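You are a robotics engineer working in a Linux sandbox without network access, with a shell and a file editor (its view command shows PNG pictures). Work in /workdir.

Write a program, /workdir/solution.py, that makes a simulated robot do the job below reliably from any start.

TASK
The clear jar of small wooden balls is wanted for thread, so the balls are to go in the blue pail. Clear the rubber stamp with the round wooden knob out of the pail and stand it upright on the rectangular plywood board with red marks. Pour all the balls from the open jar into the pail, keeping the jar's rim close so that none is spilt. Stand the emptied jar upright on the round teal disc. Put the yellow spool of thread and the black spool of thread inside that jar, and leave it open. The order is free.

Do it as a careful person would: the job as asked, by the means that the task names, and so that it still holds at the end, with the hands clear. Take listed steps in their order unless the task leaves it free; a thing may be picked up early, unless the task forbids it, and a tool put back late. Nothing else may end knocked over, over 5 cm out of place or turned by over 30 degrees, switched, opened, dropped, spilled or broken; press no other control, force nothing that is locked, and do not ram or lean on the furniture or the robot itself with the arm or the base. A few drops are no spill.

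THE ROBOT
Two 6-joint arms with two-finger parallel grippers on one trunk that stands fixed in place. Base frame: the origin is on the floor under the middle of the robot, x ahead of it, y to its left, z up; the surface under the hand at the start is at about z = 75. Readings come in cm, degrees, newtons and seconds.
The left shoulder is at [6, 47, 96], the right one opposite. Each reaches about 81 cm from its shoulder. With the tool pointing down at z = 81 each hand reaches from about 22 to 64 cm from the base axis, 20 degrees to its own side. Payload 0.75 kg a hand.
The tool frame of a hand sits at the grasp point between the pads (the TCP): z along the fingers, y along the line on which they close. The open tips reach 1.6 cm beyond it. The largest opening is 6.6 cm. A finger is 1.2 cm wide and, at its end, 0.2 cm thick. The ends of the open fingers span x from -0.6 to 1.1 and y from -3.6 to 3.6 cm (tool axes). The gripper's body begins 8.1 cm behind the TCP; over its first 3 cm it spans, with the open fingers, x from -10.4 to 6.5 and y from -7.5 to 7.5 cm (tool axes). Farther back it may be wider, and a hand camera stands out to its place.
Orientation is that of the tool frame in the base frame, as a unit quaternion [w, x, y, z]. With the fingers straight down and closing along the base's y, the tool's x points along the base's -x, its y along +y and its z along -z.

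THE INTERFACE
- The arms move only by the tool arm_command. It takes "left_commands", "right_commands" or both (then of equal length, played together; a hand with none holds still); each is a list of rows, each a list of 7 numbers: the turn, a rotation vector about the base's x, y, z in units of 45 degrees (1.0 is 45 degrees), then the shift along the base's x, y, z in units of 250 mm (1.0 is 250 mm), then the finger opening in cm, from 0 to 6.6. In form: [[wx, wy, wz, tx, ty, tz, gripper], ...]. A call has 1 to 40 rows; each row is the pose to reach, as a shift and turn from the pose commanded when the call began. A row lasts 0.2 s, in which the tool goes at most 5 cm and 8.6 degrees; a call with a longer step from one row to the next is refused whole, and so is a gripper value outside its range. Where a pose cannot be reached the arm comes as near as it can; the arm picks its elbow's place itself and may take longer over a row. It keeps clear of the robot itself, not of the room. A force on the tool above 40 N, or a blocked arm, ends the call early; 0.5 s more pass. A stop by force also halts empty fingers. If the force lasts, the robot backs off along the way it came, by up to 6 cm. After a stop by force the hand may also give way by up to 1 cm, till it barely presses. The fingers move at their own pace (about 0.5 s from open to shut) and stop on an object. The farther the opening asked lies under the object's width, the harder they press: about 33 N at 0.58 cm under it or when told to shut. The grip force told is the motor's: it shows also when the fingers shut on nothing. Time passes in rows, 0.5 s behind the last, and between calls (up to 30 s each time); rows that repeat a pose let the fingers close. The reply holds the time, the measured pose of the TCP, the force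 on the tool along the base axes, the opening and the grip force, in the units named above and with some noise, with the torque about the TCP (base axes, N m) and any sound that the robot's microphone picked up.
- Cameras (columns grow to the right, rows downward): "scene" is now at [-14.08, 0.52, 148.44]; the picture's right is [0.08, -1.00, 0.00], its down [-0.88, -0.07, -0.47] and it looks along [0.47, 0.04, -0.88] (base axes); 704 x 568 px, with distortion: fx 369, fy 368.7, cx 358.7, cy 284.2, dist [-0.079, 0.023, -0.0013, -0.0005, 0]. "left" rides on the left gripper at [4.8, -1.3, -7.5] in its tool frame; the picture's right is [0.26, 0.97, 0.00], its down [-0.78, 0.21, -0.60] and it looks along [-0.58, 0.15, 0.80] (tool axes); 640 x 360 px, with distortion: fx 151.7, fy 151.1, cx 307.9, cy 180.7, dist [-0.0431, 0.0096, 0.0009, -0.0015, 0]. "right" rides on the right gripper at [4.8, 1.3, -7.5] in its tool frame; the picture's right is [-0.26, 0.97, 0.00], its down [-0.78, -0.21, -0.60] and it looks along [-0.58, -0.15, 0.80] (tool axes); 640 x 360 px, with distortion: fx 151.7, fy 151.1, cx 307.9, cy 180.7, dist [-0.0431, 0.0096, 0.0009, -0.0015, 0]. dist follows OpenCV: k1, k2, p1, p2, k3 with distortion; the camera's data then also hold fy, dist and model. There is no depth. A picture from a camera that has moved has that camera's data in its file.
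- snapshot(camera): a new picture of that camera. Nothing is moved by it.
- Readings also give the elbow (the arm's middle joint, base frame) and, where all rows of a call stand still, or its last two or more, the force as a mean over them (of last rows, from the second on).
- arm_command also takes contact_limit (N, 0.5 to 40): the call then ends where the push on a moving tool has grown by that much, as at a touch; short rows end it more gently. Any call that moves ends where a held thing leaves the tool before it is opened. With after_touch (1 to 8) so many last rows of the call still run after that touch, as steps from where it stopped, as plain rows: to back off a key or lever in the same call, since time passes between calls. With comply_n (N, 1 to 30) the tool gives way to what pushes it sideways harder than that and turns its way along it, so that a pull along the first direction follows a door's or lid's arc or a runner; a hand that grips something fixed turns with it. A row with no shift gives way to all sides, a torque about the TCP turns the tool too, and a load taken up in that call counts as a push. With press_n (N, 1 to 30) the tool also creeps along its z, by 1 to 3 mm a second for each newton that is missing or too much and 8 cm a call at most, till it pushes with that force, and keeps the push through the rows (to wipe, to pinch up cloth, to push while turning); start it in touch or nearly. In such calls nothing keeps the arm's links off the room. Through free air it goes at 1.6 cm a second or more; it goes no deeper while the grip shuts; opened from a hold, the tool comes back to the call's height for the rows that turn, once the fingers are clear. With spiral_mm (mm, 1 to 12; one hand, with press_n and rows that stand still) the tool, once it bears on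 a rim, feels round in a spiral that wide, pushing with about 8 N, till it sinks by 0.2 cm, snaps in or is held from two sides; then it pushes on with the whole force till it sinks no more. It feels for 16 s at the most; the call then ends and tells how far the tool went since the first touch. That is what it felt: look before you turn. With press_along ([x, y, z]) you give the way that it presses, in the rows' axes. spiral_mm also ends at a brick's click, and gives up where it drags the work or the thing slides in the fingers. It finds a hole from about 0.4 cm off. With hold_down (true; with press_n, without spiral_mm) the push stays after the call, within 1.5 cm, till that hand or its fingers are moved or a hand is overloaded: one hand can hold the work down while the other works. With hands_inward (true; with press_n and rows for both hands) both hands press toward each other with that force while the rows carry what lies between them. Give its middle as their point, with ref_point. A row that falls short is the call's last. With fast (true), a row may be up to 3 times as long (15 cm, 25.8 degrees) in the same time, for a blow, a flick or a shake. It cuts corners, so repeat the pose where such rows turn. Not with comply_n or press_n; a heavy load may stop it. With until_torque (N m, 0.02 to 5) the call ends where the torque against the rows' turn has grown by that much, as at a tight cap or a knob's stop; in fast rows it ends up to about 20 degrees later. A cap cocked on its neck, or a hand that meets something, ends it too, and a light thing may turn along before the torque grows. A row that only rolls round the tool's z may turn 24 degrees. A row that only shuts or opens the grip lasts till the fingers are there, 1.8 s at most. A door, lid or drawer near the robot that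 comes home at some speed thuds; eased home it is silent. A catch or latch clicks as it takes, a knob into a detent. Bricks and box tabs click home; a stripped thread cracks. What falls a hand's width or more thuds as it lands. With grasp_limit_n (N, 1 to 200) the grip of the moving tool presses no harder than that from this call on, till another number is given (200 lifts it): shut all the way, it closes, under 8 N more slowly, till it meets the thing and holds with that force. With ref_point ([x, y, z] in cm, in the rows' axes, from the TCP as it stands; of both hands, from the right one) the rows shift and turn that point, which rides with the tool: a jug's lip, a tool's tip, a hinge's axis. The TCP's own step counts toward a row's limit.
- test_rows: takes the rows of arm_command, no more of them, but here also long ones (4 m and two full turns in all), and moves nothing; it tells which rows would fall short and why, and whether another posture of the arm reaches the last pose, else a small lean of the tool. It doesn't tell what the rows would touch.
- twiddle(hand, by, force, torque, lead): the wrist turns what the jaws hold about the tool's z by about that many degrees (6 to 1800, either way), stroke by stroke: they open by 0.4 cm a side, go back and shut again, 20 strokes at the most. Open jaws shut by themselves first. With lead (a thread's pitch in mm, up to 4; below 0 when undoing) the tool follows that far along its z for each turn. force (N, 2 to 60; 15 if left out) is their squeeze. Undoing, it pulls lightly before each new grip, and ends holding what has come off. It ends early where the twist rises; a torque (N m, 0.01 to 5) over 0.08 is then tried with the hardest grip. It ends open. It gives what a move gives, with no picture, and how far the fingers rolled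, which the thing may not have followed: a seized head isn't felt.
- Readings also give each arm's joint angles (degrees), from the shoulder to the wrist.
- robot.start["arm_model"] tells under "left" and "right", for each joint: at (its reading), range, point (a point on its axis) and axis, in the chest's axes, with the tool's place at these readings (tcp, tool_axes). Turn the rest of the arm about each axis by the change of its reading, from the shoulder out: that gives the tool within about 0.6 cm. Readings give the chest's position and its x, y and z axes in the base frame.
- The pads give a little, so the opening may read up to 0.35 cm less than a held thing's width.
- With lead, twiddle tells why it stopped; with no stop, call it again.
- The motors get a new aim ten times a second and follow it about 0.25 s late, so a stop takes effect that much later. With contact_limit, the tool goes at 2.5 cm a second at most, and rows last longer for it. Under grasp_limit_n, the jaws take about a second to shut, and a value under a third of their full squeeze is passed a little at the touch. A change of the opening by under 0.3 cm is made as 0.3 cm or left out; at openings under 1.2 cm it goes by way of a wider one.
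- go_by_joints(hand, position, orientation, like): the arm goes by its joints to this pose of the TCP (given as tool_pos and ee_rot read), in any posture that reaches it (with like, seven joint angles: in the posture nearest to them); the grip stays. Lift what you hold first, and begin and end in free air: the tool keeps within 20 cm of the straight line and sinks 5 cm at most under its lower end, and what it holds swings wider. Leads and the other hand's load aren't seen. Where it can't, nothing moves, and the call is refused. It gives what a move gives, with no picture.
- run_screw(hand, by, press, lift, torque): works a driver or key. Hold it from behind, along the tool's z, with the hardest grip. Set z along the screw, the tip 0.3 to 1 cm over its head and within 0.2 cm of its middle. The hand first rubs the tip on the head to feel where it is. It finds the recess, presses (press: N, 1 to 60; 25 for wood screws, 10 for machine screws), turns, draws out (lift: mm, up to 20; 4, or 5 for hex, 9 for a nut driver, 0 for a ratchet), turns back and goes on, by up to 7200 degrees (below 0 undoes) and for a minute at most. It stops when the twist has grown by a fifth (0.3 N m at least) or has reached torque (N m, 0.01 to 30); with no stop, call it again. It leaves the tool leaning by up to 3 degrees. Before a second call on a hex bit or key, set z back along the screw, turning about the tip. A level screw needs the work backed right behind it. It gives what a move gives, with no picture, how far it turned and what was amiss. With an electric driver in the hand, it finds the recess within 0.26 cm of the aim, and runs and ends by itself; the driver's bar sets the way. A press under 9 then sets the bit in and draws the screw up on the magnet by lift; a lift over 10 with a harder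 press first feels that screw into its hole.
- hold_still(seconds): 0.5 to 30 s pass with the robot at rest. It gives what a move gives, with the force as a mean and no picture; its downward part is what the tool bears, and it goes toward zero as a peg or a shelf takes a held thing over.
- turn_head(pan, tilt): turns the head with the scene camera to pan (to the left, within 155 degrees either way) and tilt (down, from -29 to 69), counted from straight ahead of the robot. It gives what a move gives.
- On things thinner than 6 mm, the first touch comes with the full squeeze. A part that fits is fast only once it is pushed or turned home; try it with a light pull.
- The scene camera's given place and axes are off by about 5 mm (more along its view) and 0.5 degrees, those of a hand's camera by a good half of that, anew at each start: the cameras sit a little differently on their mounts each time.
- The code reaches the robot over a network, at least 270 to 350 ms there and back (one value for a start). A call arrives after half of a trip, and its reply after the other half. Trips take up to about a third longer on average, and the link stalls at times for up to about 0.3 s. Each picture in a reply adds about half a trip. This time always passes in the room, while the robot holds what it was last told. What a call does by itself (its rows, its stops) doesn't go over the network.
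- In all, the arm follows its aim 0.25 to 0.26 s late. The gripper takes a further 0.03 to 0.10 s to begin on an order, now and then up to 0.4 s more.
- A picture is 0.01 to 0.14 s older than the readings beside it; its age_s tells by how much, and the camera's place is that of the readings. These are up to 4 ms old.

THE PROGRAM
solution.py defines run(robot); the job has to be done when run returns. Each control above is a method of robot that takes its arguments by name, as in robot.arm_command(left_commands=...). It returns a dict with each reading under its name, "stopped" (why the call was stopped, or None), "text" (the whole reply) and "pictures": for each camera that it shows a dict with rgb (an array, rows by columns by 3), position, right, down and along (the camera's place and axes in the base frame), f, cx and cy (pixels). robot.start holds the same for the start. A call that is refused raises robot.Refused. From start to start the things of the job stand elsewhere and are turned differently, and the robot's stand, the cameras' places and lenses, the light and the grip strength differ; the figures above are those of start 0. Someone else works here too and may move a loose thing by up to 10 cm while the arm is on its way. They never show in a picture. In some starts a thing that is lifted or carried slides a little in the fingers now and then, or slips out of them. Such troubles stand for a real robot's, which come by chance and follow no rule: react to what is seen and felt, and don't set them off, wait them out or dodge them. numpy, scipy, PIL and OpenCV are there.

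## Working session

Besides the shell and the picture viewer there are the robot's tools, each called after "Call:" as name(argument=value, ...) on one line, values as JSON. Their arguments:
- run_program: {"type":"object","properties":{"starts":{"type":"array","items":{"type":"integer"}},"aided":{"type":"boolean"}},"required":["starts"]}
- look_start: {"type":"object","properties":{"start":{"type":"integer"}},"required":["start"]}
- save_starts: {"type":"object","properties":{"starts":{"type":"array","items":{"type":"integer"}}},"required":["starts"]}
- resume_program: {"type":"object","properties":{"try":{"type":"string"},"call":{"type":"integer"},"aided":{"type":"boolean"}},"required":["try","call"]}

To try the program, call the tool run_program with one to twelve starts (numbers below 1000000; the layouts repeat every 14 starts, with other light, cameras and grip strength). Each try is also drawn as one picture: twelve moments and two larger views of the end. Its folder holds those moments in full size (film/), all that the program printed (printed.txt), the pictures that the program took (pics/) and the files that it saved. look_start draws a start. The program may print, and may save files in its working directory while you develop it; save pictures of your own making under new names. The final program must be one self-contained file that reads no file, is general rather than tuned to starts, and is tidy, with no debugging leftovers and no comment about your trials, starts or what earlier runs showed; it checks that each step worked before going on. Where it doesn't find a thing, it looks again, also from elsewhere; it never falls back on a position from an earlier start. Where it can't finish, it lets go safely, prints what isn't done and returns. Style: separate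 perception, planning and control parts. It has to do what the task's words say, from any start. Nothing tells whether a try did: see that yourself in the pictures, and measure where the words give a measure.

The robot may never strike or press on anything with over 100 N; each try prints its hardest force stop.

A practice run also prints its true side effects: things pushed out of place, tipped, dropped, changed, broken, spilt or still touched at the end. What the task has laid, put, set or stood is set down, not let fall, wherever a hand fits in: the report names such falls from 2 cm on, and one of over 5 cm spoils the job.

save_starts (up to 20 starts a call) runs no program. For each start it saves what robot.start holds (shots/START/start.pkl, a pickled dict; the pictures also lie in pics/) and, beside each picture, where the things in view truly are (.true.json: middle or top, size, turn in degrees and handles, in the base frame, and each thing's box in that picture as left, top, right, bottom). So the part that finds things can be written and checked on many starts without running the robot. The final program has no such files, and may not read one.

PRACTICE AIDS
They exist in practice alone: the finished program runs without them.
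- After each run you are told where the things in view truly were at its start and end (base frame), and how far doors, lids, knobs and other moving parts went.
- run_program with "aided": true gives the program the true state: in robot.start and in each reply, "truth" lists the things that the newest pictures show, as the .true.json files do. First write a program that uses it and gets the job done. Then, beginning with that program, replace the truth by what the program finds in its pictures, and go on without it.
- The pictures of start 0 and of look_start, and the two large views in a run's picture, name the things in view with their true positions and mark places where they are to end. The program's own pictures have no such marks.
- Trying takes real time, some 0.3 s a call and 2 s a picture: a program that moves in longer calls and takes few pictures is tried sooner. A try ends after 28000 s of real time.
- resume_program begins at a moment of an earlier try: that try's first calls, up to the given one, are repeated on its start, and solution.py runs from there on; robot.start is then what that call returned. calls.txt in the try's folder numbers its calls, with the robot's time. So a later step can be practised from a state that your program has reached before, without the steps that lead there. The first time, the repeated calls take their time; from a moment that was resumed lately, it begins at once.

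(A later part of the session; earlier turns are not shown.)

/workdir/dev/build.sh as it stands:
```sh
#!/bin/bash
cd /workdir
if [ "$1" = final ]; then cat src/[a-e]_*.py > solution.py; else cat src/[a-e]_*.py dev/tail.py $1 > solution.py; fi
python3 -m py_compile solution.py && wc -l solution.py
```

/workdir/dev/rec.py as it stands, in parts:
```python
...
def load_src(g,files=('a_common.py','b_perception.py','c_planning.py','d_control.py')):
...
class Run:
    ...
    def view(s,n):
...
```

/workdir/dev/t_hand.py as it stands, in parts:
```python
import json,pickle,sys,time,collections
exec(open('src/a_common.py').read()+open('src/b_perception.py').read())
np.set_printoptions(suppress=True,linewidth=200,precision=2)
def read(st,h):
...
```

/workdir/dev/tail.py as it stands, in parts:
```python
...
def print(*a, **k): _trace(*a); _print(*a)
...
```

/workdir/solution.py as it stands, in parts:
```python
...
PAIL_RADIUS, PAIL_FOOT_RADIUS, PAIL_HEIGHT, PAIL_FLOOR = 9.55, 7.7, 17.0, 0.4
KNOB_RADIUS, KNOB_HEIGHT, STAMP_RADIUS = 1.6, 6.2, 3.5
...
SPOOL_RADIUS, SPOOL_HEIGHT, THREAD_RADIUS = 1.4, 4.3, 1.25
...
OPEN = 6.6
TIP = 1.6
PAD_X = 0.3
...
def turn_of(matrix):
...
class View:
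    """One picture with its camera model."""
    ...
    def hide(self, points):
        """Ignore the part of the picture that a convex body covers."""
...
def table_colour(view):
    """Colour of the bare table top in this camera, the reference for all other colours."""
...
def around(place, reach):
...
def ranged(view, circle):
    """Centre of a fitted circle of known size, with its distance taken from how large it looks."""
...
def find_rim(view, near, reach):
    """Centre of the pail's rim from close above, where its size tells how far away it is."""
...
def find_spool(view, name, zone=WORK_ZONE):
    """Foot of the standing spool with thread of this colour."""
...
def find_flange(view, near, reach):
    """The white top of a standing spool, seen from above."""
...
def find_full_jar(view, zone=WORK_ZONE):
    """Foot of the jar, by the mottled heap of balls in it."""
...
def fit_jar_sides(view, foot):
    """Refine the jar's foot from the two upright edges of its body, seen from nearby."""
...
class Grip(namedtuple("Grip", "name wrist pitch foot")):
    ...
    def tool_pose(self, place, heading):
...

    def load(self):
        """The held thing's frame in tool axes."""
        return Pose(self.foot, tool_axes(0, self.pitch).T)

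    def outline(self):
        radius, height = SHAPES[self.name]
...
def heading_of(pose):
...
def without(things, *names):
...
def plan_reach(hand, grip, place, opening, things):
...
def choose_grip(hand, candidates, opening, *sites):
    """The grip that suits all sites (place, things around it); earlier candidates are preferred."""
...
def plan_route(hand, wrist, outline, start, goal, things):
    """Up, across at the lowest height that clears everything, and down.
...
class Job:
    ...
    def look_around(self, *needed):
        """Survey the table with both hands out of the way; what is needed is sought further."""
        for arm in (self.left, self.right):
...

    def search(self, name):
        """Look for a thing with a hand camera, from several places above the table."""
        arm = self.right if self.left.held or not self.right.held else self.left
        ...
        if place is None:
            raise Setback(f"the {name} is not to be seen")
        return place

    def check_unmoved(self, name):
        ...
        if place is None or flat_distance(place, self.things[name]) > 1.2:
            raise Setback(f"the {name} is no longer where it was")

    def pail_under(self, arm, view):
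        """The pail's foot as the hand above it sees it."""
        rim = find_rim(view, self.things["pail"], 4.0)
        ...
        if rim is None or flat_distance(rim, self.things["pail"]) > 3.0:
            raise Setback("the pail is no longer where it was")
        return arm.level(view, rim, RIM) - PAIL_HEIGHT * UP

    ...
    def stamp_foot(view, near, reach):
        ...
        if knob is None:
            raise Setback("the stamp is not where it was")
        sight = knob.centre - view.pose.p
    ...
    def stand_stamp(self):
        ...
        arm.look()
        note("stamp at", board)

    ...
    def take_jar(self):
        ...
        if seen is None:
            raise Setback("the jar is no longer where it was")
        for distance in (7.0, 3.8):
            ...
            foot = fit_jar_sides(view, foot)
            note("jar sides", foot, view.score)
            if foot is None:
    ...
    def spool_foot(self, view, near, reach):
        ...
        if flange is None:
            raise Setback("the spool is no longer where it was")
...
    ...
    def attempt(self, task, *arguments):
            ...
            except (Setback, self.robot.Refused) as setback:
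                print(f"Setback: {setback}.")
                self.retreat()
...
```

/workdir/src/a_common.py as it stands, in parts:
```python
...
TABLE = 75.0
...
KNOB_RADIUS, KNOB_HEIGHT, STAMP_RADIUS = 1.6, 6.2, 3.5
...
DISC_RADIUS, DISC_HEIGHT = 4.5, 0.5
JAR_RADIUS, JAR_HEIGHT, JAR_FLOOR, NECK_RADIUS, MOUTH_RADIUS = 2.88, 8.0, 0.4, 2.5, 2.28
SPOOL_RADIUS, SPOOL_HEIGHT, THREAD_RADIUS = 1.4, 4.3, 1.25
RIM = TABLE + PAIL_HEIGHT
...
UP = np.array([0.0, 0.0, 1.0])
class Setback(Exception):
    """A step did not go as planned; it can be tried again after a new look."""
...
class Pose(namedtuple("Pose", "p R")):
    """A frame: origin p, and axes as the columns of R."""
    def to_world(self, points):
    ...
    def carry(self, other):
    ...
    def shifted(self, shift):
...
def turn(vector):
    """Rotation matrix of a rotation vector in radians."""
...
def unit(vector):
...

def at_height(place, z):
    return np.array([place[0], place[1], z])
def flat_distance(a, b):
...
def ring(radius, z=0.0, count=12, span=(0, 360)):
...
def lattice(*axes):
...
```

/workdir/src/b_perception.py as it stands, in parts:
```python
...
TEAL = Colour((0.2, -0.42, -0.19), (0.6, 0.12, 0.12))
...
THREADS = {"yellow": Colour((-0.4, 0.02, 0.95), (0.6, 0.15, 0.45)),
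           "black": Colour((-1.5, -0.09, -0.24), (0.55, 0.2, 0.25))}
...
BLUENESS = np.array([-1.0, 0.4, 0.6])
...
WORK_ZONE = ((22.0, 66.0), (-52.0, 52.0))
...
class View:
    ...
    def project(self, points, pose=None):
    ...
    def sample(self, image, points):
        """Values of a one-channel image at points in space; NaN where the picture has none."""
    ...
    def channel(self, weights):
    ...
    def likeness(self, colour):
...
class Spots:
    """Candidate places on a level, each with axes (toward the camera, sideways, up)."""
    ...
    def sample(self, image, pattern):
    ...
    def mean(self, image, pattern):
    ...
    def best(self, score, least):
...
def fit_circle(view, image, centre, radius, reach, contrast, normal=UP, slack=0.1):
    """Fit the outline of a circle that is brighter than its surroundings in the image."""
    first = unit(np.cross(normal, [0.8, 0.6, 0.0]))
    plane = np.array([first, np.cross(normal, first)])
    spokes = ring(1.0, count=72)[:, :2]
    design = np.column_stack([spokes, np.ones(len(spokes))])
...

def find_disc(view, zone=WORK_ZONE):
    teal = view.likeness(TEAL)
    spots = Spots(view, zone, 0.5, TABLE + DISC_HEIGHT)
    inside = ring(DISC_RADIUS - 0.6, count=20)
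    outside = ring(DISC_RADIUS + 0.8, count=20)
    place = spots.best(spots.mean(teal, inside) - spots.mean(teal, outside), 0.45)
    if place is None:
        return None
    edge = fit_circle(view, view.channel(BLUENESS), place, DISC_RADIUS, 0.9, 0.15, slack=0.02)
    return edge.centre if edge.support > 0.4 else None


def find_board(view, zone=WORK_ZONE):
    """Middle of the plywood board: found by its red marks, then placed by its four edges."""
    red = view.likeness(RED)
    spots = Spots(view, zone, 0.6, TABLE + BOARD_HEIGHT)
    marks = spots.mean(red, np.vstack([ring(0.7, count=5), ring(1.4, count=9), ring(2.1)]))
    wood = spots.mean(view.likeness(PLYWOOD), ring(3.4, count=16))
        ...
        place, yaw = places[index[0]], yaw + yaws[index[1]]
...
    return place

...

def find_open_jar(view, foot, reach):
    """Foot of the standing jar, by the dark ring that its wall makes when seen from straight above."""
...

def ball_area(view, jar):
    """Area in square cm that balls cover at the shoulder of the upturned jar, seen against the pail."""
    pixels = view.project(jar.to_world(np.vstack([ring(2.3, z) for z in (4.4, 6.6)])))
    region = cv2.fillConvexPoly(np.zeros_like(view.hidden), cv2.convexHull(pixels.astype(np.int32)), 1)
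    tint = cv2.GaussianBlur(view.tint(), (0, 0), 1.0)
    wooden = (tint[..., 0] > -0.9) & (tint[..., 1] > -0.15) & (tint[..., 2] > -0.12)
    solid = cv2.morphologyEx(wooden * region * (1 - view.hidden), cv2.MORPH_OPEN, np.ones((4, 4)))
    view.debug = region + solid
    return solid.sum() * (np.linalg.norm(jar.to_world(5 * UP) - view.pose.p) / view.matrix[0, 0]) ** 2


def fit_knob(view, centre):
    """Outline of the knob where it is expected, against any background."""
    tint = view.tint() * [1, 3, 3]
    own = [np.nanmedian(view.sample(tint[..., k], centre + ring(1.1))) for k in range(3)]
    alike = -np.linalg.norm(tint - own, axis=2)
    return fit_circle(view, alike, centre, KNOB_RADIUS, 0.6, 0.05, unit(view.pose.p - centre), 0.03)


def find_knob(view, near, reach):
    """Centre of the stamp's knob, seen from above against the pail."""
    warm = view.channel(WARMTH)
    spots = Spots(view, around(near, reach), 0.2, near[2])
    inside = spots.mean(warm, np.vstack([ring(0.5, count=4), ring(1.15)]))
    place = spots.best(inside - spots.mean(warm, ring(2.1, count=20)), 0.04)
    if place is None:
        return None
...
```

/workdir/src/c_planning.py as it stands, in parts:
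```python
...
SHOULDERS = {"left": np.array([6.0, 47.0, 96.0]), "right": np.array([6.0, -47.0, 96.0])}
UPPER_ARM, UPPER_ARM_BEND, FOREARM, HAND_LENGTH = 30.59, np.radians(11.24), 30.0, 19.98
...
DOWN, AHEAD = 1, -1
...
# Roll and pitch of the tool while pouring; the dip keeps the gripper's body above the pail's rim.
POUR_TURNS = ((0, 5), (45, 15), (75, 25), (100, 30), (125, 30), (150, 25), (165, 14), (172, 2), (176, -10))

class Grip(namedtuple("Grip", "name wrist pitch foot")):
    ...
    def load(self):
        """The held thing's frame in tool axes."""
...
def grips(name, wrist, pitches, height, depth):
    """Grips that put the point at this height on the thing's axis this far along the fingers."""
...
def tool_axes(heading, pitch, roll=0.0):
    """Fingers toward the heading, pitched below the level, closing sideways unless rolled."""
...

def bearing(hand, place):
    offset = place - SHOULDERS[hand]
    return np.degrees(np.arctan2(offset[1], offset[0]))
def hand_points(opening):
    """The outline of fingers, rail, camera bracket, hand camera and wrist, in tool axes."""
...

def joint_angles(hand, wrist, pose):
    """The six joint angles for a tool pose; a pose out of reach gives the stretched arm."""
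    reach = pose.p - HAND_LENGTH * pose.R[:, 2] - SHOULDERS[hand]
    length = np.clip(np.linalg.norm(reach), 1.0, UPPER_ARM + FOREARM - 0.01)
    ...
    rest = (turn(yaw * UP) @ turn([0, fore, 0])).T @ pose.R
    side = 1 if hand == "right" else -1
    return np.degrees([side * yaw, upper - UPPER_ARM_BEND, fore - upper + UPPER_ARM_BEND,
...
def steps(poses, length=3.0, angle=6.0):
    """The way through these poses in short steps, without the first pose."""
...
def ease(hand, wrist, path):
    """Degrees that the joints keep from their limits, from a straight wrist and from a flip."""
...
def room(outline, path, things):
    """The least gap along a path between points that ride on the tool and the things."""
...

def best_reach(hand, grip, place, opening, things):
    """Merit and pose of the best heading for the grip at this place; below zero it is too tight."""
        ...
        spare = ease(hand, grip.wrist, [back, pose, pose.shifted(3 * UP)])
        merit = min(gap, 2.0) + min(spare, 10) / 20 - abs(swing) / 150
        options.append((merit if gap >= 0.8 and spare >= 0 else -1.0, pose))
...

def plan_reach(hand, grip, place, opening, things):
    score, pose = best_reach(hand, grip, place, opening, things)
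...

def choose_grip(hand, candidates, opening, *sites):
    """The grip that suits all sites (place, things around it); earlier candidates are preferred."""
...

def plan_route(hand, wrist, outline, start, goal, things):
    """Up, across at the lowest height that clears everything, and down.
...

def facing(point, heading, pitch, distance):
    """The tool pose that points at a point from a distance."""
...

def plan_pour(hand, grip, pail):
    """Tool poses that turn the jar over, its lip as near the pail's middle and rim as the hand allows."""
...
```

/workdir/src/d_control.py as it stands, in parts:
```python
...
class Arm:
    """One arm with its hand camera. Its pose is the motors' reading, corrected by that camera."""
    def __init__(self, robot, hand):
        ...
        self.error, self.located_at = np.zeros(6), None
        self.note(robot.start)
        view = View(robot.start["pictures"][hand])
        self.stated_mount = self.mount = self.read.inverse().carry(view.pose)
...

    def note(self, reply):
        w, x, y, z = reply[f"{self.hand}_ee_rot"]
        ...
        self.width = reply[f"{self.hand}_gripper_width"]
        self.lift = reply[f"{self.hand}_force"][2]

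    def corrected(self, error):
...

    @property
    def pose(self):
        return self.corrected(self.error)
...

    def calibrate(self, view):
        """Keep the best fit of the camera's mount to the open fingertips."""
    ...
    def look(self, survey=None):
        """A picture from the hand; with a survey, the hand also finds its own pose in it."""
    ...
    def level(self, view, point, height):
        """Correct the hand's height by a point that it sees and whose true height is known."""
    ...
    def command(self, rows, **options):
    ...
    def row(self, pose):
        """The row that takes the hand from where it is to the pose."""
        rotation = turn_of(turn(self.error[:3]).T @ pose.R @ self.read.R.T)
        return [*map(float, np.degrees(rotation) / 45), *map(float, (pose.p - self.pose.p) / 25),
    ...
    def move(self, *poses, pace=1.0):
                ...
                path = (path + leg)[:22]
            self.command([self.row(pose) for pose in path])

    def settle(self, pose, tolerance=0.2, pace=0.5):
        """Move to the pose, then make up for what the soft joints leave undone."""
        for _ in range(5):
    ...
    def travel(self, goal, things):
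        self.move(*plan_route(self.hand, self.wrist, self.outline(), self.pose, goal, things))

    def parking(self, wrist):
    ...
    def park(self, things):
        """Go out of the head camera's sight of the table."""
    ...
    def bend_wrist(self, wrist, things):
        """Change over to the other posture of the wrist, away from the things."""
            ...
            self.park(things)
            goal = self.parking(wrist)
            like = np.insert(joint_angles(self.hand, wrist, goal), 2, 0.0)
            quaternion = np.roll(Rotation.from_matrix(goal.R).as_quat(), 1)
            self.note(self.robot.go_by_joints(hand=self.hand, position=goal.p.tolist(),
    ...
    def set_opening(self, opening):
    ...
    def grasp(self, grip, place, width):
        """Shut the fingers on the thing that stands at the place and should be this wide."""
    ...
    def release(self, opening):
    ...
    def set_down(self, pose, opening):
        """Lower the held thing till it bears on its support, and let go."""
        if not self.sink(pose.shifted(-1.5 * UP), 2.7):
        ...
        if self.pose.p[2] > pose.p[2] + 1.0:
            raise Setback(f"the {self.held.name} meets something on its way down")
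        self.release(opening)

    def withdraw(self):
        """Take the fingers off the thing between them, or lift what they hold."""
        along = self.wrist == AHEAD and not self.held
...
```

```bash
cd /workdir && python3 - <<'E'
import re
s=open('src/a_common.py').read()
s=s.replace("JAR_RADIUS, JAR_HEIGHT, JAR_FLOOR, NECK_RADIUS, MOUTH_RADIUS = 2.88, 8.0, 0.4, 2.5, 2.28",
"JAR_RADIUS, JAR_SHOULDER, JAR_HEIGHT, NECK_RADIUS, MOUTH_RADIUS = 2.88, 6.3, 8.0, 2.5, 2.28")
s=s.replace('''def at_height(place, z):''','''def square_to(direction):
    """Two unit vectors at right angles to a direction and to each other."""
    first = unit(np.cross(direction, [0.8, 0.6, 0.1]))
    return np.array([first, np.cross(direction, first)])


def at_height(place, z):''')
open('src/a_common.py','w').write(s)

s=open('src/b_perception.py').read()
s=s.replace('''    first = unit(np.cross(normal, [0.8, 0.6, 0.0]))
    plane = np.array([first, np.cross(normal, first)])
''','''    plane = square_to(normal)
''')
s=s.replace("        view.debug = place + border @ turns[index[1]], np.clip(yellow/5,0,.2), contrast.max()\n","")
old=s[s.index("def find_open_jar("):s.index("def ball_area(")]
s=s.replace(old,'''def jar_outline(view, foot):
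    """Points on the outline of the standing jar as this camera sees it, and their outward normals."""
    body = foot + np.vstack([ring(JAR_RADIUS, z, 60) for z in np.linspace(0.1, JAR_SHOULDER, 16)]
                            + [ring(NECK_RADIUS, JAR_HEIGHT, 60)])
    sight = unit(body.mean(0) - view.pose.p)
    plane, rays = square_to(sight), body - view.pose.p
    flat = rays @ plane.T / (rays @ sight)[:, None]
    hull = cv2.convexHull(flat.astype(np.float32), returnPoints=False).ravel()
    loop = np.column_stack([body, flat])[np.r_[hull, hull[0]]]
    length = np.r_[0, np.cumsum(np.linalg.norm(np.diff(loop[:, 3:], axis=0), axis=1))]
    even = np.column_stack([np.interp(np.arange(64) / 64 * length[-1], length, part) for part in loop.T])
    along = unit(np.roll(even[:, 3:], -1, 0) - np.roll(even[:, 3:], 1, 0))
    return even[:, :3], np.column_stack([along[:, 1], -along[:, 0]]) @ plane


def find_clear_jar(view, foot, reach):
    """Foot of the standing jar, by its outline: the glass darkens what lies behind it."""
    brightness = cv2.GaussianBlur(view.tint()[..., 0], (0, 0), 0.5)
    for span in (np.arange(-reach, reach, 0.25), np.arange(-0.5, 0.5, 0.06)):
        outline, normals = jar_outline(view, foot)
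        shifts = lattice(span, span, [0])
        inner, outer = (view.sample(brightness, shifts[:, None] + outline + k * normals) for k in (-0.15, 0.15))
        score = np.nan_to_num(np.clip(outer - inner, -0.1, 0.2)).mean(1)
        foot = foot + shifts[score.argmax()]
    view.score = score.max()
    return foot if score.max() > 0.07 else None


def area_within(view, mask, points):
    """Area in square cm that a mask covers inside the outline of some points, at their distance."""
    hull = cv2.convexHull(view.project(points).astype(np.int32))
    region = cv2.fillConvexPoly(np.zeros_like(view.hidden), hull, 1)
    solid = cv2.morphologyEx(mask * region * (1 - view.hidden), cv2.MORPH_OPEN, np.ones((3, 3)))
    return solid.sum() * (np.linalg.norm(points.mean(0) - view.pose.p) / view.matrix[0, 0]) ** 2


def thread_area(view, foot, name):
    """How much thread of this colour shows inside the standing jar."""
    inside = foot + np.vstack([ring(MOUTH_RADIUS, z) for z in (0.5, JAR_HEIGHT)])
    return area_within(view, view.likeness(THREADS[name]) > 0.3, inside)


''')
old=s[s.index("def ball_area("):s.index("def find_knob(")]
s=s.replace(old,'''def ball_area(view, jar):
    """How much wood shows at the shoulder of the upturned jar, seen against the pail."""
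    tint = cv2.GaussianBlur(view.tint(), (0, 0), 1.0)
    wooden = (tint[..., 0] > -0.9) & (tint[..., 1] > -0.15) & (tint[..., 2] > -0.12)
    return area_within(view, wooden, jar.to_world(np.vstack([ring(2.3, z) for z in (4.4, 6.6)])))


def shows_knob(view, near):
    """Whether the knob's round outline is there, against any background."""
    tint = cv2.GaussianBlur(view.tint() * [1, 3, 3], (0, 0), 0.8)
    sight = unit(view.pose.p - near)
    axes = np.vstack([square_to(sight), sight])
    spokes = ring(1.0, count=40) @ axes
    span = np.arange(-0.77, 0.8, 0.07)
    outlines = near + (lattice(span, span, np.arange(-1.2, 1.3, 0.4)) @ axes)[:, None] + KNOB_RADIUS * spokes

    def change(direction):
        return np.linalg.norm([view.sample(tint[..., k], outlines + 0.1 * direction)
                               - view.sample(tint[..., k], outlines - 0.1 * direction) for k in range(3)], axis=0)

    across, along = change(spokes), change(np.cross(sight, spokes))
    view.score = np.nan_to_num(np.clip((across - 2 * along) / (across + 0.03), -0.3, 1)).mean(1).max()
    return view.score > 0.25


''')
old=s[s.index("def find_disc("):s.index("def find_board(")]
s=s.replace(old,'''def find_disc(view, zone=WORK_ZONE):
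    teal = view.likeness(TEAL)
    spots = Spots(view, zone, 0.5, TABLE + DISC_HEIGHT)
    inside = ring(DISC_RADIUS - 0.6, count=20)
    outside = ring(DISC_RADIUS + 0.8, count=20)
    place = spots.best(spots.mean(teal, inside) - spots.mean(teal, outside), 0.45)
    if place is None:
        return None
    edge = fit_disc(view, place, slack=0.02)
    return edge.centre if edge.support > 0.4 else None


def fit_disc(view, centre, slack=0.1):
    return fit_circle(view, view.channel(BLUENESS), centre, DISC_RADIUS, 0.9, 0.15, slack=slack)


''')
open('src/b_perception.py','w').write(s)

s=open('src/c_planning.py').read()
s=s.replace('''def bearing(hand, place):
    offset = place - SHOULDERS[hand]''','''def bearing(arm, place):
    offset = place - SHOULDERS[arm.hand]''')
s=s.replace('''def joint_angles(hand, wrist, pose):
    """The six joint angles for a tool pose; a pose out of reach gives the stretched arm."""
    reach = pose.p - HAND_LENGTH * pose.R[:, 2] - SHOULDERS[hand]''','''def joint_angles(arm, wrist, pose):
    """The six joint angles for a tool pose; a pose out of reach gives the stretched arm."""
    pose = arm.as_read(pose)
    reach = pose.p - HAND_LENGTH * pose.R[:, 2] - SHOULDERS[arm.hand]''')
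s=s.replace('side = 1 if hand == "right" else -1','side = 1 if arm.hand == "right" else -1')
for f in ('ease','best_reach','plan_reach','choose_grip','plan_route','plan_pour','joint_angles','bearing'):
    s=s.replace(f+'(hand,',f+'(arm,')
s=s.replace("needed = min(4.0, ease(arm, wrist, [start]) - 2, ease(arm, wrist, [goal]) - 2)","needed = min(6.0, ease(arm, wrist, [start]) - 0.5, ease(arm, wrist, [goal]) - 0.5)")
s=s.replace("merit = min(gap, 2.0) + min(spare, 10) / 20 - abs(swing) / 150","merit = min(gap, 2.0) + min(spare, 8) / 16 + min(spare, 24) / 60 - abs(swing) / 150")
old=s[s.index("def facing("):]
s=s.replace(old,'''def plan_view(arm, point, heading, steepest, distance):
    """A tool pose whose camera sees a point just clear of the fingers, as steeply as the arm allows."""
    for pitch in range(steepest, 40, -4):
        axes = tool_axes(heading, pitch)
        pose = Pose(point - axes @ (arm.mount.p + [0, 0, distance]), axes)
        if ease(arm, DOWN, [pose]) > 12:
            break
    return pose


def plan_pour(arm, grip, pail):
    """Tool poses that turn the jar over, its lip as near the pail's middle and rim as the hand allows.

    Till the balls are about to roll, the whole hand stays above the rim.
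    """
    mouth = grip.load().to_world(ring(MOUTH_RADIUS, JAR_HEIGHT, 24))
    outline = np.vstack([hand_points(2 * JAR_RADIUS), grip.outline()])
    lips = sorted(lattice(np.arange(-5.0, -1.9, 0.5), [0], RIM + np.arange(1, 18, 0.5)),
                  key=lambda lip: lip[2] - lip[0])

    def pouring(roll, pitch, above):
        axes = tool_axes(0, pitch, roll)
        lowest = min(mouth @ axes.T, key=lambda point: point[2])
        for lip in lips:
            pose = Pose(lip - lowest, axes)
            if room(outline, [pose], {"pail": TABLE * UP}) >= POUR_ROOM:
                break
        return pose.shifted(above * max(RIM + POUR_ROOM - pose.to_world(outline)[:, 2].min(), 0) * UP)

    local = ([pouring(*turns, True) for turns in TILTING] + [pouring(*turns, False) for turns in POURING])
    options = []
    for swing in range(-50, 51, 10):
        frame = Pose(at_height(pail, 0), turn(np.radians(bearing(arm, pail) + swing) * UP))
        poses = [frame.carry(pose) for pose in local]
        options.append((min(ease(arm, AHEAD, poses[:1] + steps(poses)), 12) - abs(swing) / 20, poses))
    score, poses = max(options, key=lambda option: option[0])
    if score < -2:
        raise Setback("the arm cannot turn the jar over the pail")
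    return poses[:len(TILTING)], poses[len(TILTING):]
''')
s=s.replace('''POUR_TURNS = ((0, 5), (45, 15), (75, 25), (100, 30), (125, 30), (150, 25), (165, 14), (172, 2), (176, -10))''',
'''TILTING = ((0, 5), (45, 15), (75, 25), (100, 30))
POURING = ((125, 30), (150, 25), (165, 14), (172, 2), (176, -10))
POUR_ROOM = 3.2''')
open('src/c_planning.py','w').write(s)
E
cat > /tmp/t5.py <<'E'
import sys,time,json; sys.path.insert(0,'/workdir/dev')
from rec import *
load_src(globals())
np.set_printoptions(precision=1,suppress=True,linewidth=200)
class A:
    hand='right'
    def as_read(s,p): return p
r=Run('/workdir/runs/008_start5',globals())
v=r.view(50); print('good view sense: tool x', v.tool.R[:,0], 'y', v.tool.R[:,1]); print(tool_axes(20,30,125).T, tool_axes(20,30,-125).T)
for g in grips("jar", AHEAD, (30, 35, 40), 4.7, -0.5):
    a,b=plan_pour(A(),g,np.array([40,8,75.]))
    for p in a+b:
        m=p.carry(g.load()); pts=m.to_world(ring(MOUTH_RADIUS,JAR_HEIGHT,24)); lip=pts[pts[:,2].argmin()]
        print(g.pitch,'tilt %.0f'%np.degrees(np.arccos(m.R[2,2])),'lip r %.1f z %.1f'%(flat_distance(lip,(40,8)),lip[2]-RIM),'max r %.1f'%max(flat_distance(q,(40,8)) for q in pts), end=' | ')
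    print()
g=grips("jar", AHEAD, (30,), 4.7, -0.5)[0]
for x in range(26,56,4):
    row=[]
    for y in range(-10,31,5):
        try:
            a,b=plan_pour(A(),g,np.array([x,y,75.])); row.append('%3.0f'%ease(A(),AHEAD,a[:1]+steps(a+b)))
        except Setback: row.append('  -')
    print(x,*row)
P=[]
for s in range(14):
    T=json.load(open(f'/workdir/shots/{s}/pics/000_scene.true.json'))['things']; P.append([t['centre'][:2] for t in T if t['name']=='slop pail'][0])
print(P)
E
python3 /tmp/t5.py
```

```text
good view sense: tool x [-0.2  0.8  0.5] y [ 0.7 -0.2  0.7]
[[-0.   0.9  0.5]
 [ 0.6 -0.4  0.7]
 [ 0.8  0.3 -0.5]] [[ 0.5 -0.7  0.5]
 [-0.2 -0.7 -0.7]
 [ 0.8  0.3 -0.5]]
30 tilt 25 lip r 2.0 z 10.8 max r 2.6 | 30 tilt 44 lip r 2.0 z 9.4 max r 4.2 | 30 tilt 66 lip r 2.0 z 7.1 max r 4.4 | 30 tilt 83 lip r 2.0 z 5.0 max r 4.3 | 30 tilt 100 lip r 2.0 z 3.0 max r 3.9 | 30 tilt 118 lip r 2.5 z 2.0 max r 4.8 | 30 tilt 134 lip r 3.0 z 2.0 max r 6.1 | 30 tilt 147 lip r 4.5 z 2.0 max r 8.3 | 30 tilt 160 lip r 5.0 z 3.0 max r 9.3 | 
35 tilt 30 lip r 2.0 z 10.5 max r 2.6 | 35 tilt 45 lip r 2.0 z 9.3 max r 4.2 | 35 tilt 64 lip r 2.0 z 7.2 max r 3.8 | 35 tilt 81 lip r 2.5 z 5.2 max r 4.7 | 35 tilt 97 lip r 2.0 z 3.0 max r 3.8 | 35 tilt 114 lip r 2.5 z 2.5 max r 4.9 | 35 tilt 129 lip r 3.5 z 2.0 max r 6.4 | 35 tilt 142 lip r 5.0 z 2.0 max r 8.6 | 35 tilt 155 lip r 5.0 z 3.5 max r 9.1 | 
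40 tilt 35 lip r 2.0 z 10.2 max r 2.6 | 40 tilt 46 lip r 2.0 z 9.1 max r 3.7 | 40 tilt 63 lip r 2.0 z 7.3 max r 3.8 | 40 tilt 78 lip r 2.5 z 5.4 max r 4.1 | 40 tilt 93 lip r 2.5 z 3.0 max r 4.1 | 40 tilt 109 lip r 2.5 z 2.5 max r 4.7 | 40 tilt 124 lip r 3.5 z 2.5 max r 6.1 | 40 tilt 137 lip r 4.0 z 3.0 max r 7.4 | 40 tilt 150 lip r 5.0 z 4.0 max r 8.9 | 
26  15  12  15  14  13  13  14   -   -
30  17  13  14  14  13  14  11   -   -
34  12  14  14  13  13  13   1   -   -
38  13  14  14  13  13  14   0   -   -
42  15  14  13  13  13   8   -   -   -
46  14  14  13  13  14   1   -   -   -
50  14  13  13  13   6   -   -   -   -
54  13  13  13  14   -   -   -   -   -
[[33.3, 2.9], [41.7, 8.9], [36.5, 9.1], [42.0, 2.0], [39.2, 17.2], [40.6, 7.9], [36.0, 17.5], [36.5, 12.2], [42.0, 7.0], [47.0, 7.0], [42.0, 12.0], [47.0, 12.0], [39.7, 5.1], [32.6, 2.5]]
```

```bash
cd /workdir && python3 - <<'E'
s=open('src/d_control.py').read()
s=s.replace("self.note(","self.update(").replace("def note(self, reply)","def update(self, reply)")
s=s.replace('''        self.lift = reply[f"{self.hand}_force"][2]
''','')
s=s.replace('''    @property
    def pose(self):''','''    def as_read(self, pose):
        return Pose(pose.p - self.error[3:], turn(self.error[:3]).T @ pose.R)

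    @property
    def pose(self):''')
s=s.replace("rotation = turn_of(turn(self.error[:3]).T @ pose.R @ self.read.R.T)","rotation = turn_of(self.as_read(pose).R @ self.read.R.T)")
s=s.replace("plan_route(self.hand,","plan_route(self,").replace("joint_angles(self.hand, wrist, goal)","joint_angles(self, wrist, goal)")
s=s.replace('''            self.command([self.row(pose) for pose in path])
''','''            self.command([self.row(pose) for pose in path])
            if np.linalg.norm(path[-1].p - self.pose.p) > 4.5:
                raise Setback(f"the {self.hand} hand falls short of its way")
''')
s=s.replace('''            goal = self.parking(wrist)
            like = np.insert(joint_angles(self, wrist, goal), 2, 0.0)
''','''            like = np.insert(joint_angles(self, wrist, self.parking(wrist)), 2, 0.0)
            goal = self.as_read(self.parking(wrist))
''')
s=s.replace('''    def calibrate(self, view):''','''    def load(self):
        """The frame of the thing in the hand."""
        return self.pose.carry(self.held.load())

    def calibrate(self, view):''')
open('src/d_control.py','w').write(s)
E
cat > src/e_job.py <<'E'

# ======================================================================================
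# The job
# ======================================================================================

FINDERS = {"pail": find_pail, "board": find_board, "disc": find_disc, "jar": find_full_jar,
           "yellow": lambda view: find_spool(view, "yellow"),
           "black": lambda view: find_spool(view, "black")}
SPOOLS = ("yellow", "black")

STAMP_GRIPS = grips("stamp", DOWN, (81, 76, 70, 62), KNOB_HEIGHT, 0.9)
JAR_GRIPS = grips("jar", AHEAD, (30, 35, 40), 4.7, -0.5)
SPOOL_PITCHES, SPOOL_OVERLAP = (90, 82, 74, 66, 58), 0.8
STAMP_OPENING, SPOOL_OPENING = 5.4, 4.8

# The fingertips stay this far above the jar's rim: in its mouth they have no room to open.
ABOVE_MOUTH = 0.15
ATTEMPTS = 5


class Job:
    def __init__(self, robot):
        self.robot = robot
        self.left, self.right = Arm(robot, "left"), Arm(robot, "right")
        self.things, self.survey, self.done = {}, None, set()
        robot.turn_head(pan=0, tilt=50)

    # Looking.

    def head_view(self):
        view = View(self.robot.snapshot(camera="scene")["pictures"]["scene"])
        view.table = table_colour(view) if self.survey is None else self.survey.table
        return view

    def look_around(self, *needed):
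        """Survey the table with both hands out of the way; what is needed is sought further."""
        for arm in (self.left, self.right):
            arm.park(self.things)
        self.survey = self.head_view()
        skipped = self.done | {arm.held.name for arm in (self.left, self.right) if arm.held}
        for name, find in FINDERS.items():
            if name not in skipped:
                place = find(self.survey)
                if place is None and name in needed:
                    place = self.search(name)
                if place is not None:
                    self.things[name] = place
        note("things", {k: v[:2].round(1).tolist() for k, v in self.things.items()})

    def search(self, name):
        """Look for a thing with a hand camera, from several places above the table."""
        arm = self.right if self.left.held or not self.right.held else self.left
        arm.bend_wrist(DOWN, self.things)
        for y in (-32, -14, 4, 22):
            spot = np.array([42.0, y if arm is self.right else -y, TABLE])
            arm.travel(plan_view(arm, spot, bearing(arm, spot), 66, 38), self.things)
            place = FINDERS[name](arm.look(self.survey))
            if place is not None:
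                break
        arm.park(self.things)
        if place is None:
            raise Setback(f"the {name} is not to be seen")
        return place

    def check_unmoved(self, name):
        place = FINDERS[name](self.head_view())
        note("unmoved", place, self.things[name])
        if place is None or flat_distance(place, self.things[name]) > 1.2:
            raise Setback(f"the {name} is no longer where it was")

    def pail_under(self, arm, view):
        """The pail's foot as the hand above it sees it."""
        rim = find_rim(view, self.things["pail"], 4.0)
        note("rim", rim, view.score, self.things["pail"])
        if rim is None or flat_distance(rim, self.things["pail"]) > 3.0:
            raise Setback("the pail is no longer where it was")
        return arm.level(view, rim, RIM) - PAIL_HEIGHT * UP

    # The stamp.

    def clear_stamp(self):
        self.look_around("pail", "board")
        if not self.left.held:
            self.take_stamp()
        self.stand_stamp()

    def take_stamp(self):
        arm, pail = self.left, self.things["pail"]
        knob = pail + (PAIL_FLOOR + KNOB_HEIGHT) * UP
        arm.opening = OPEN
        arm.travel(plan_view(arm, knob, bearing(arm, pail), 72, 28), self.things)
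        view = arm.look(self.survey)
        pail = self.pail_under(arm, view)
        things = {**self.things, "pail": pail}
        foot = self.stamp_foot(view, pail + PAIL_FLOOR * UP, 5.5)
        grip = choose_grip(arm, STAMP_GRIPS, STAMP_OPENING, (foot, things))
        heading = heading_of(plan_reach(arm, grip, foot, STAMP_OPENING, things))
        note("grip", grip.pitch, heading - bearing(arm, foot), foot - pail)
        arm.opening = STAMP_OPENING
        for height in (9.0, 3.2):
            arm.settle(grip.tool_pose(foot + height * UP, heading), 0.5)
            foot = self.stamp_foot(arm.look(), foot, 1.5)
        arm.settle(grip.tool_pose(foot, heading))
        arm.grasp(grip, foot, 2 * KNOB_RADIUS)
        arm.look()
        arm.withdraw()

    @staticmethod
    def stamp_foot(view, near, reach):
        knob = find_knob(view, near + KNOB_HEIGHT * UP, reach)
        note("knob", knob, view.score)
        if knob is None:
            raise Setback("the stamp is not where it was")
        sight = knob.centre - view.pose.p
        return at_height(view.pose.p + sight * (near[2] + KNOB_HEIGHT - view.pose.p[2]) / sight[2], near[2])

    def stand_stamp(self):
        arm = self.left
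        pose = plan_reach(arm, arm.held, self.things["board"], OPEN, self.things)
        heading = heading_of(pose)
        arm.travel(pose.shifted(11 * UP + 1.5 * tool_axes(heading, 0)[:, 2]), self.things)
        view = arm.look(self.survey)
        board = find_board(view, around(self.things["board"], 3))
        note("board", board, view.score, self.things["board"])
        if board is None:
            self.check_unmoved("board")
            board = self.things["board"]
        foot = arm.set_down(arm.held.tool_pose(board, heading), OPEN)
        self.things["stamp"] = board
        arm.withdraw()
        view = arm.look()
        stands = shows_knob(view, foot + KNOB_HEIGHT * UP)
        note("stamp at", foot, view.score)
        if not stands:
            raise Setback("the stamp does not stand on the board")
        self.done |= {"stamp", "board"}

    # The jar.

    def empty_jar(self):
        self.look_around("pail", "disc", "jar")
        if not self.right.held:
            self.take_jar()
        if "balls" not in self.done:
            self.pour()
        self.stand_jar()

    def take_jar(self):
        arm, foot, others = self.right, self.things["jar"], without(self.things, "jar")
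        grip = choose_grip(arm, JAR_GRIPS, OPEN, (foot, others), (self.things["disc"], others))
        pose = plan_reach(arm, grip, foot, OPEN, others)
        heading, back = heading_of(pose), -pose.R[:, 2]
        arm.opening = OPEN
        arm.bend_wrist(AHEAD, self.things)
        arm.travel(pose.shifted(10 * back + 3 * UP), self.things)
        view = arm.look(self.survey)
        seen = find_full_jar(view, around(foot, 3))
        note("jar", seen, view.score, foot, fit_jar_sides(view, foot), view.score, find_clear_jar(view, foot, 3), view.score)
        if seen is None:
            raise Setback("the jar is no longer where it was")
        for distance in (7.0, 3.8):
            arm.settle(grip.tool_pose(foot, heading).shifted(distance * back), 0.3)
            view = arm.look()
            note("jar clear", find_clear_jar(view, foot, 2), view.score)
            foot = fit_jar_sides(view, foot)
            note("jar sides", foot, view.score)
            if foot is None:
                raise Setback("the jar is no longer where it was")
        pose = grip.tool_pose(foot, heading)
        arm.settle(pose.shifted(2.6 * back), 0.15)
        arm.settle(pose)
        arm.grasp(grip, foot, 2 * JAR_RADIUS)
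        arm.look()
        del self.things["jar"]
        arm.withdraw()

    def pour(self):
        arm = self.right
        tilting, pouring = plan_pour(arm, arm.held, self.things["pail"])
        arm.travel(tilting[0], self.things)
        arm.look()
        arm.move(*tilting[1:])
        try:
            shift = self.pail_under(arm, arm.look()) - self.things["pail"]
            self.tip_out([pose.shifted(shift) for pose in pouring])
        finally:
            if arm.held:
                arm.move(*[pose.shifted(2 * UP) for pose in tilting[::-1]])

    def tip_out(self, poses):
        """Turn the jar over till it is empty; balls that lodge at its shoulder are shaken out."""
        arm = self.right
        arm.move(poses[0], pace=0.7)
        v = arm.look(); note('rim2', find_rim(v, self.things["pail"], 4.0), v.score)
        arm.move(*poses[1:-1], pace=0.5)
        for _ in range(4):
            arm.look()
            arm.move(poses[-3].shifted(2 * UP))
            left = ball_area(arm.look(), arm.load())
            note("balls", left)
            if left < 0.12:
                self.done.add("balls")
                break
            arm.move(*poses[-2:], pace=0.5)
            arm.move(*[Pose(poses[-1].p, poses[-1].R @ turn(roll * UP)) for roll in (-0.2, 0.0) * 3])
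        arm.move(*[pose.shifted(2 * UP) for pose in poses[1::-1]])
        if "balls" not in self.done:
            raise Setback("balls stay in the jar")

    def stand_jar(self):
        arm, disc = self.right, self.things["disc"]
        pose = plan_reach(arm, arm.held, disc, OPEN, self.things)
        arm.travel(pose.shifted(-9 * pose.R[:, 2] + 2 * UP), self.things)
        view = arm.look(self.survey)
        seen = find_disc(view, around(disc, 4))
        edge = fit_disc(view, disc if seen is None else seen)
        note("disc", seen, view.score, edge, ranged(view, edge), disc)
        self.check_unmoved("disc")
        pose = arm.held.tool_pose(disc, heading_of(pose))
        arm.move(pose.shifted(5 * UP))
        self.things["jar"] = at_height(arm.set_down(pose, OPEN), disc[2])
        self.done.add("jar")
        arm.withdraw()
        view = arm.look()
        seen = find_disc(view, around(disc, 4))
        edge = fit_disc(view, disc if seen is None else seen)
        note("disc", seen, view.score, edge, ranged(view, edge), disc)
        note("jar at", self.things["jar"], find_clear_jar(view, self.things["jar"], 2), view.score)

    # The spools.

    def stow(self, name):
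        self.look_around(name)
        self.right.bend_wrist(DOWN, self.things)
        if not self.right.held:
            self.take_spool(name)
        self.put_in_jar()

    def take_spool(self, name):
        arm, foot, others = self.right, self.things[name], without(self.things, name)
        candidates = grips(name, DOWN, SPOOL_PITCHES, SPOOL_HEIGHT, TIP - SPOOL_OVERLAP)
        grip = choose_grip(arm, candidates, SPOOL_OPENING, (foot, others),
                           (self.things["jar"] + 6 * UP, without(others, "jar")))
        pose = plan_reach(arm, grip, foot, SPOOL_OPENING, others)
        note("spool grip", grip.pitch, heading_of(pose) - bearing(arm, foot))
        arm.opening = SPOOL_OPENING
        arm.travel(pose.shifted(8 * UP), self.things)
        foot = self.spool_foot(arm.look(self.survey), foot, 2.5)
        arm.settle(grip.tool_pose(foot + 2.3 * UP, heading_of(pose)), 0.4)
        foot = self.spool_foot(arm.look(), foot, 1.0)
        arm.settle(grip.tool_pose(foot, heading_of(pose)))
        arm.grasp(grip, foot, 2 * SPOOL_RADIUS)
        arm.look()
        del self.things[name]
        arm.withdraw()

    def spool_foot(self, view, near, reach):
        flange = find_flange(view, near + SPOOL_HEIGHT * UP, reach)
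        note("flange", flange, view.score)
        if flange is None:
            raise Setback("the spool is no longer where it was")
        return self.right.level(view, ranged(view, flange), near[2] + SPOOL_HEIGHT) - SPOOL_HEIGHT * UP

    def look_at_jar(self, reach, survey=None):
        arm = self.right
        view = arm.look(survey)
        if arm.held:
            view.hide(arm.pose.to_world(arm.held.outline()))
        jar = find_clear_jar(view, self.things["jar"], reach)
        note("jar", jar, view.score, self.things["jar"])
        if jar is None:
            raise Setback("the jar is no longer where it was")
        self.things["jar"] = jar
        return view

    def put_in_jar(self):
        arm, grip = self.right, self.right.held
        jar, others = self.things["jar"], without(self.things, "jar")
        heading = heading_of(plan_reach(arm, grip, jar + 6 * UP, 3.5, others))
        aside = plan_view(arm, jar + 4 * UP, heading, 70, 21)
        arm.travel(aside, self.things)
        self.look_at_jar(3.0, self.survey)
        arm.settle(grip.tool_pose(self.things["jar"] + (JAR_HEIGHT + 2.0) * UP, heading), 0.6)
        self.look_at_jar(1.0, self.survey)
        pose = grip.tool_pose(self.things["jar"] + (JAR_HEIGHT + 0.6) * UP, heading)
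        arm.settle(pose, 0.25)
        tips = pose.to_world([PAD_X, 0, TIP])[2]
        pose = pose.shifted((jar[2] + JAR_HEIGHT + ABOVE_MOUTH - tips) * UP)
        rests = arm.sink(pose, 1.2)
        note("rests", rests, arm.pose.p - pose.p)
        arm.look()
        arm.release(arm.width + 0.6)
        if not rests:
            arm.set_opening(2.0)
        arm.withdraw()
        arm.opening = OPEN
        arm.travel(aside, self.things)
        view = self.look_at_jar(2.0, self.survey)
        area = thread_area(view, self.things["jar"], grip.name)
        note("thread", {name: thread_area(view, self.things["jar"], name) for name in SPOOLS})
        if area < 0.5:
            raise Setback(f"the {grip.name} spool is not in the jar")
        self.done.add(grip.name)

    # Carrying on after a setback.

    def attempt(self, task, *arguments):
        for _ in range(ATTEMPTS):
            try:
                task(*arguments)
                return True
            except (Setback, self.robot.Refused) as setback:
                print(f"Setback: {setback}.")
                self.retreat()
        return False

    def retreat(self):
        for arm in (self.left, self.right):
            if arm.pose.p[2] < RIM:
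                try:
                    arm.withdraw()
                except Setback as setback:
                    print(f"Setback: {setback}.")


def run(robot):
    job = Job(robot)
    if job.attempt(job.clear_stamp) and job.attempt(job.empty_jar):
        for name in SPOOLS:
            job.attempt(job.stow, name)
    job.look_around()
    print("done:", sorted(job.done))
E
python3 - <<'E'
s=open('/workdir/src/d_control.py').read()
s=s.replace('''        """Lower the held thing till it bears on its support, and let go."""''','''        """Lower the held thing till it bears on its support, let go, and tell where its foot is."""''')
s=s.replace('''            raise Setback(f"the {self.held.name} meets something on its way down")
        self.release(opening)
''','''            raise Setback(f"the {self.held.name} meets something on its way down")
        foot = self.load().p
        self.release(opening)
        return foot
''')
open('/workdir/src/d_control.py','w').write(s)
E
dev/build.sh; python3 -m pyflakes solution.py 2>/dev/null | head
```

```text
1407 solution.py
```

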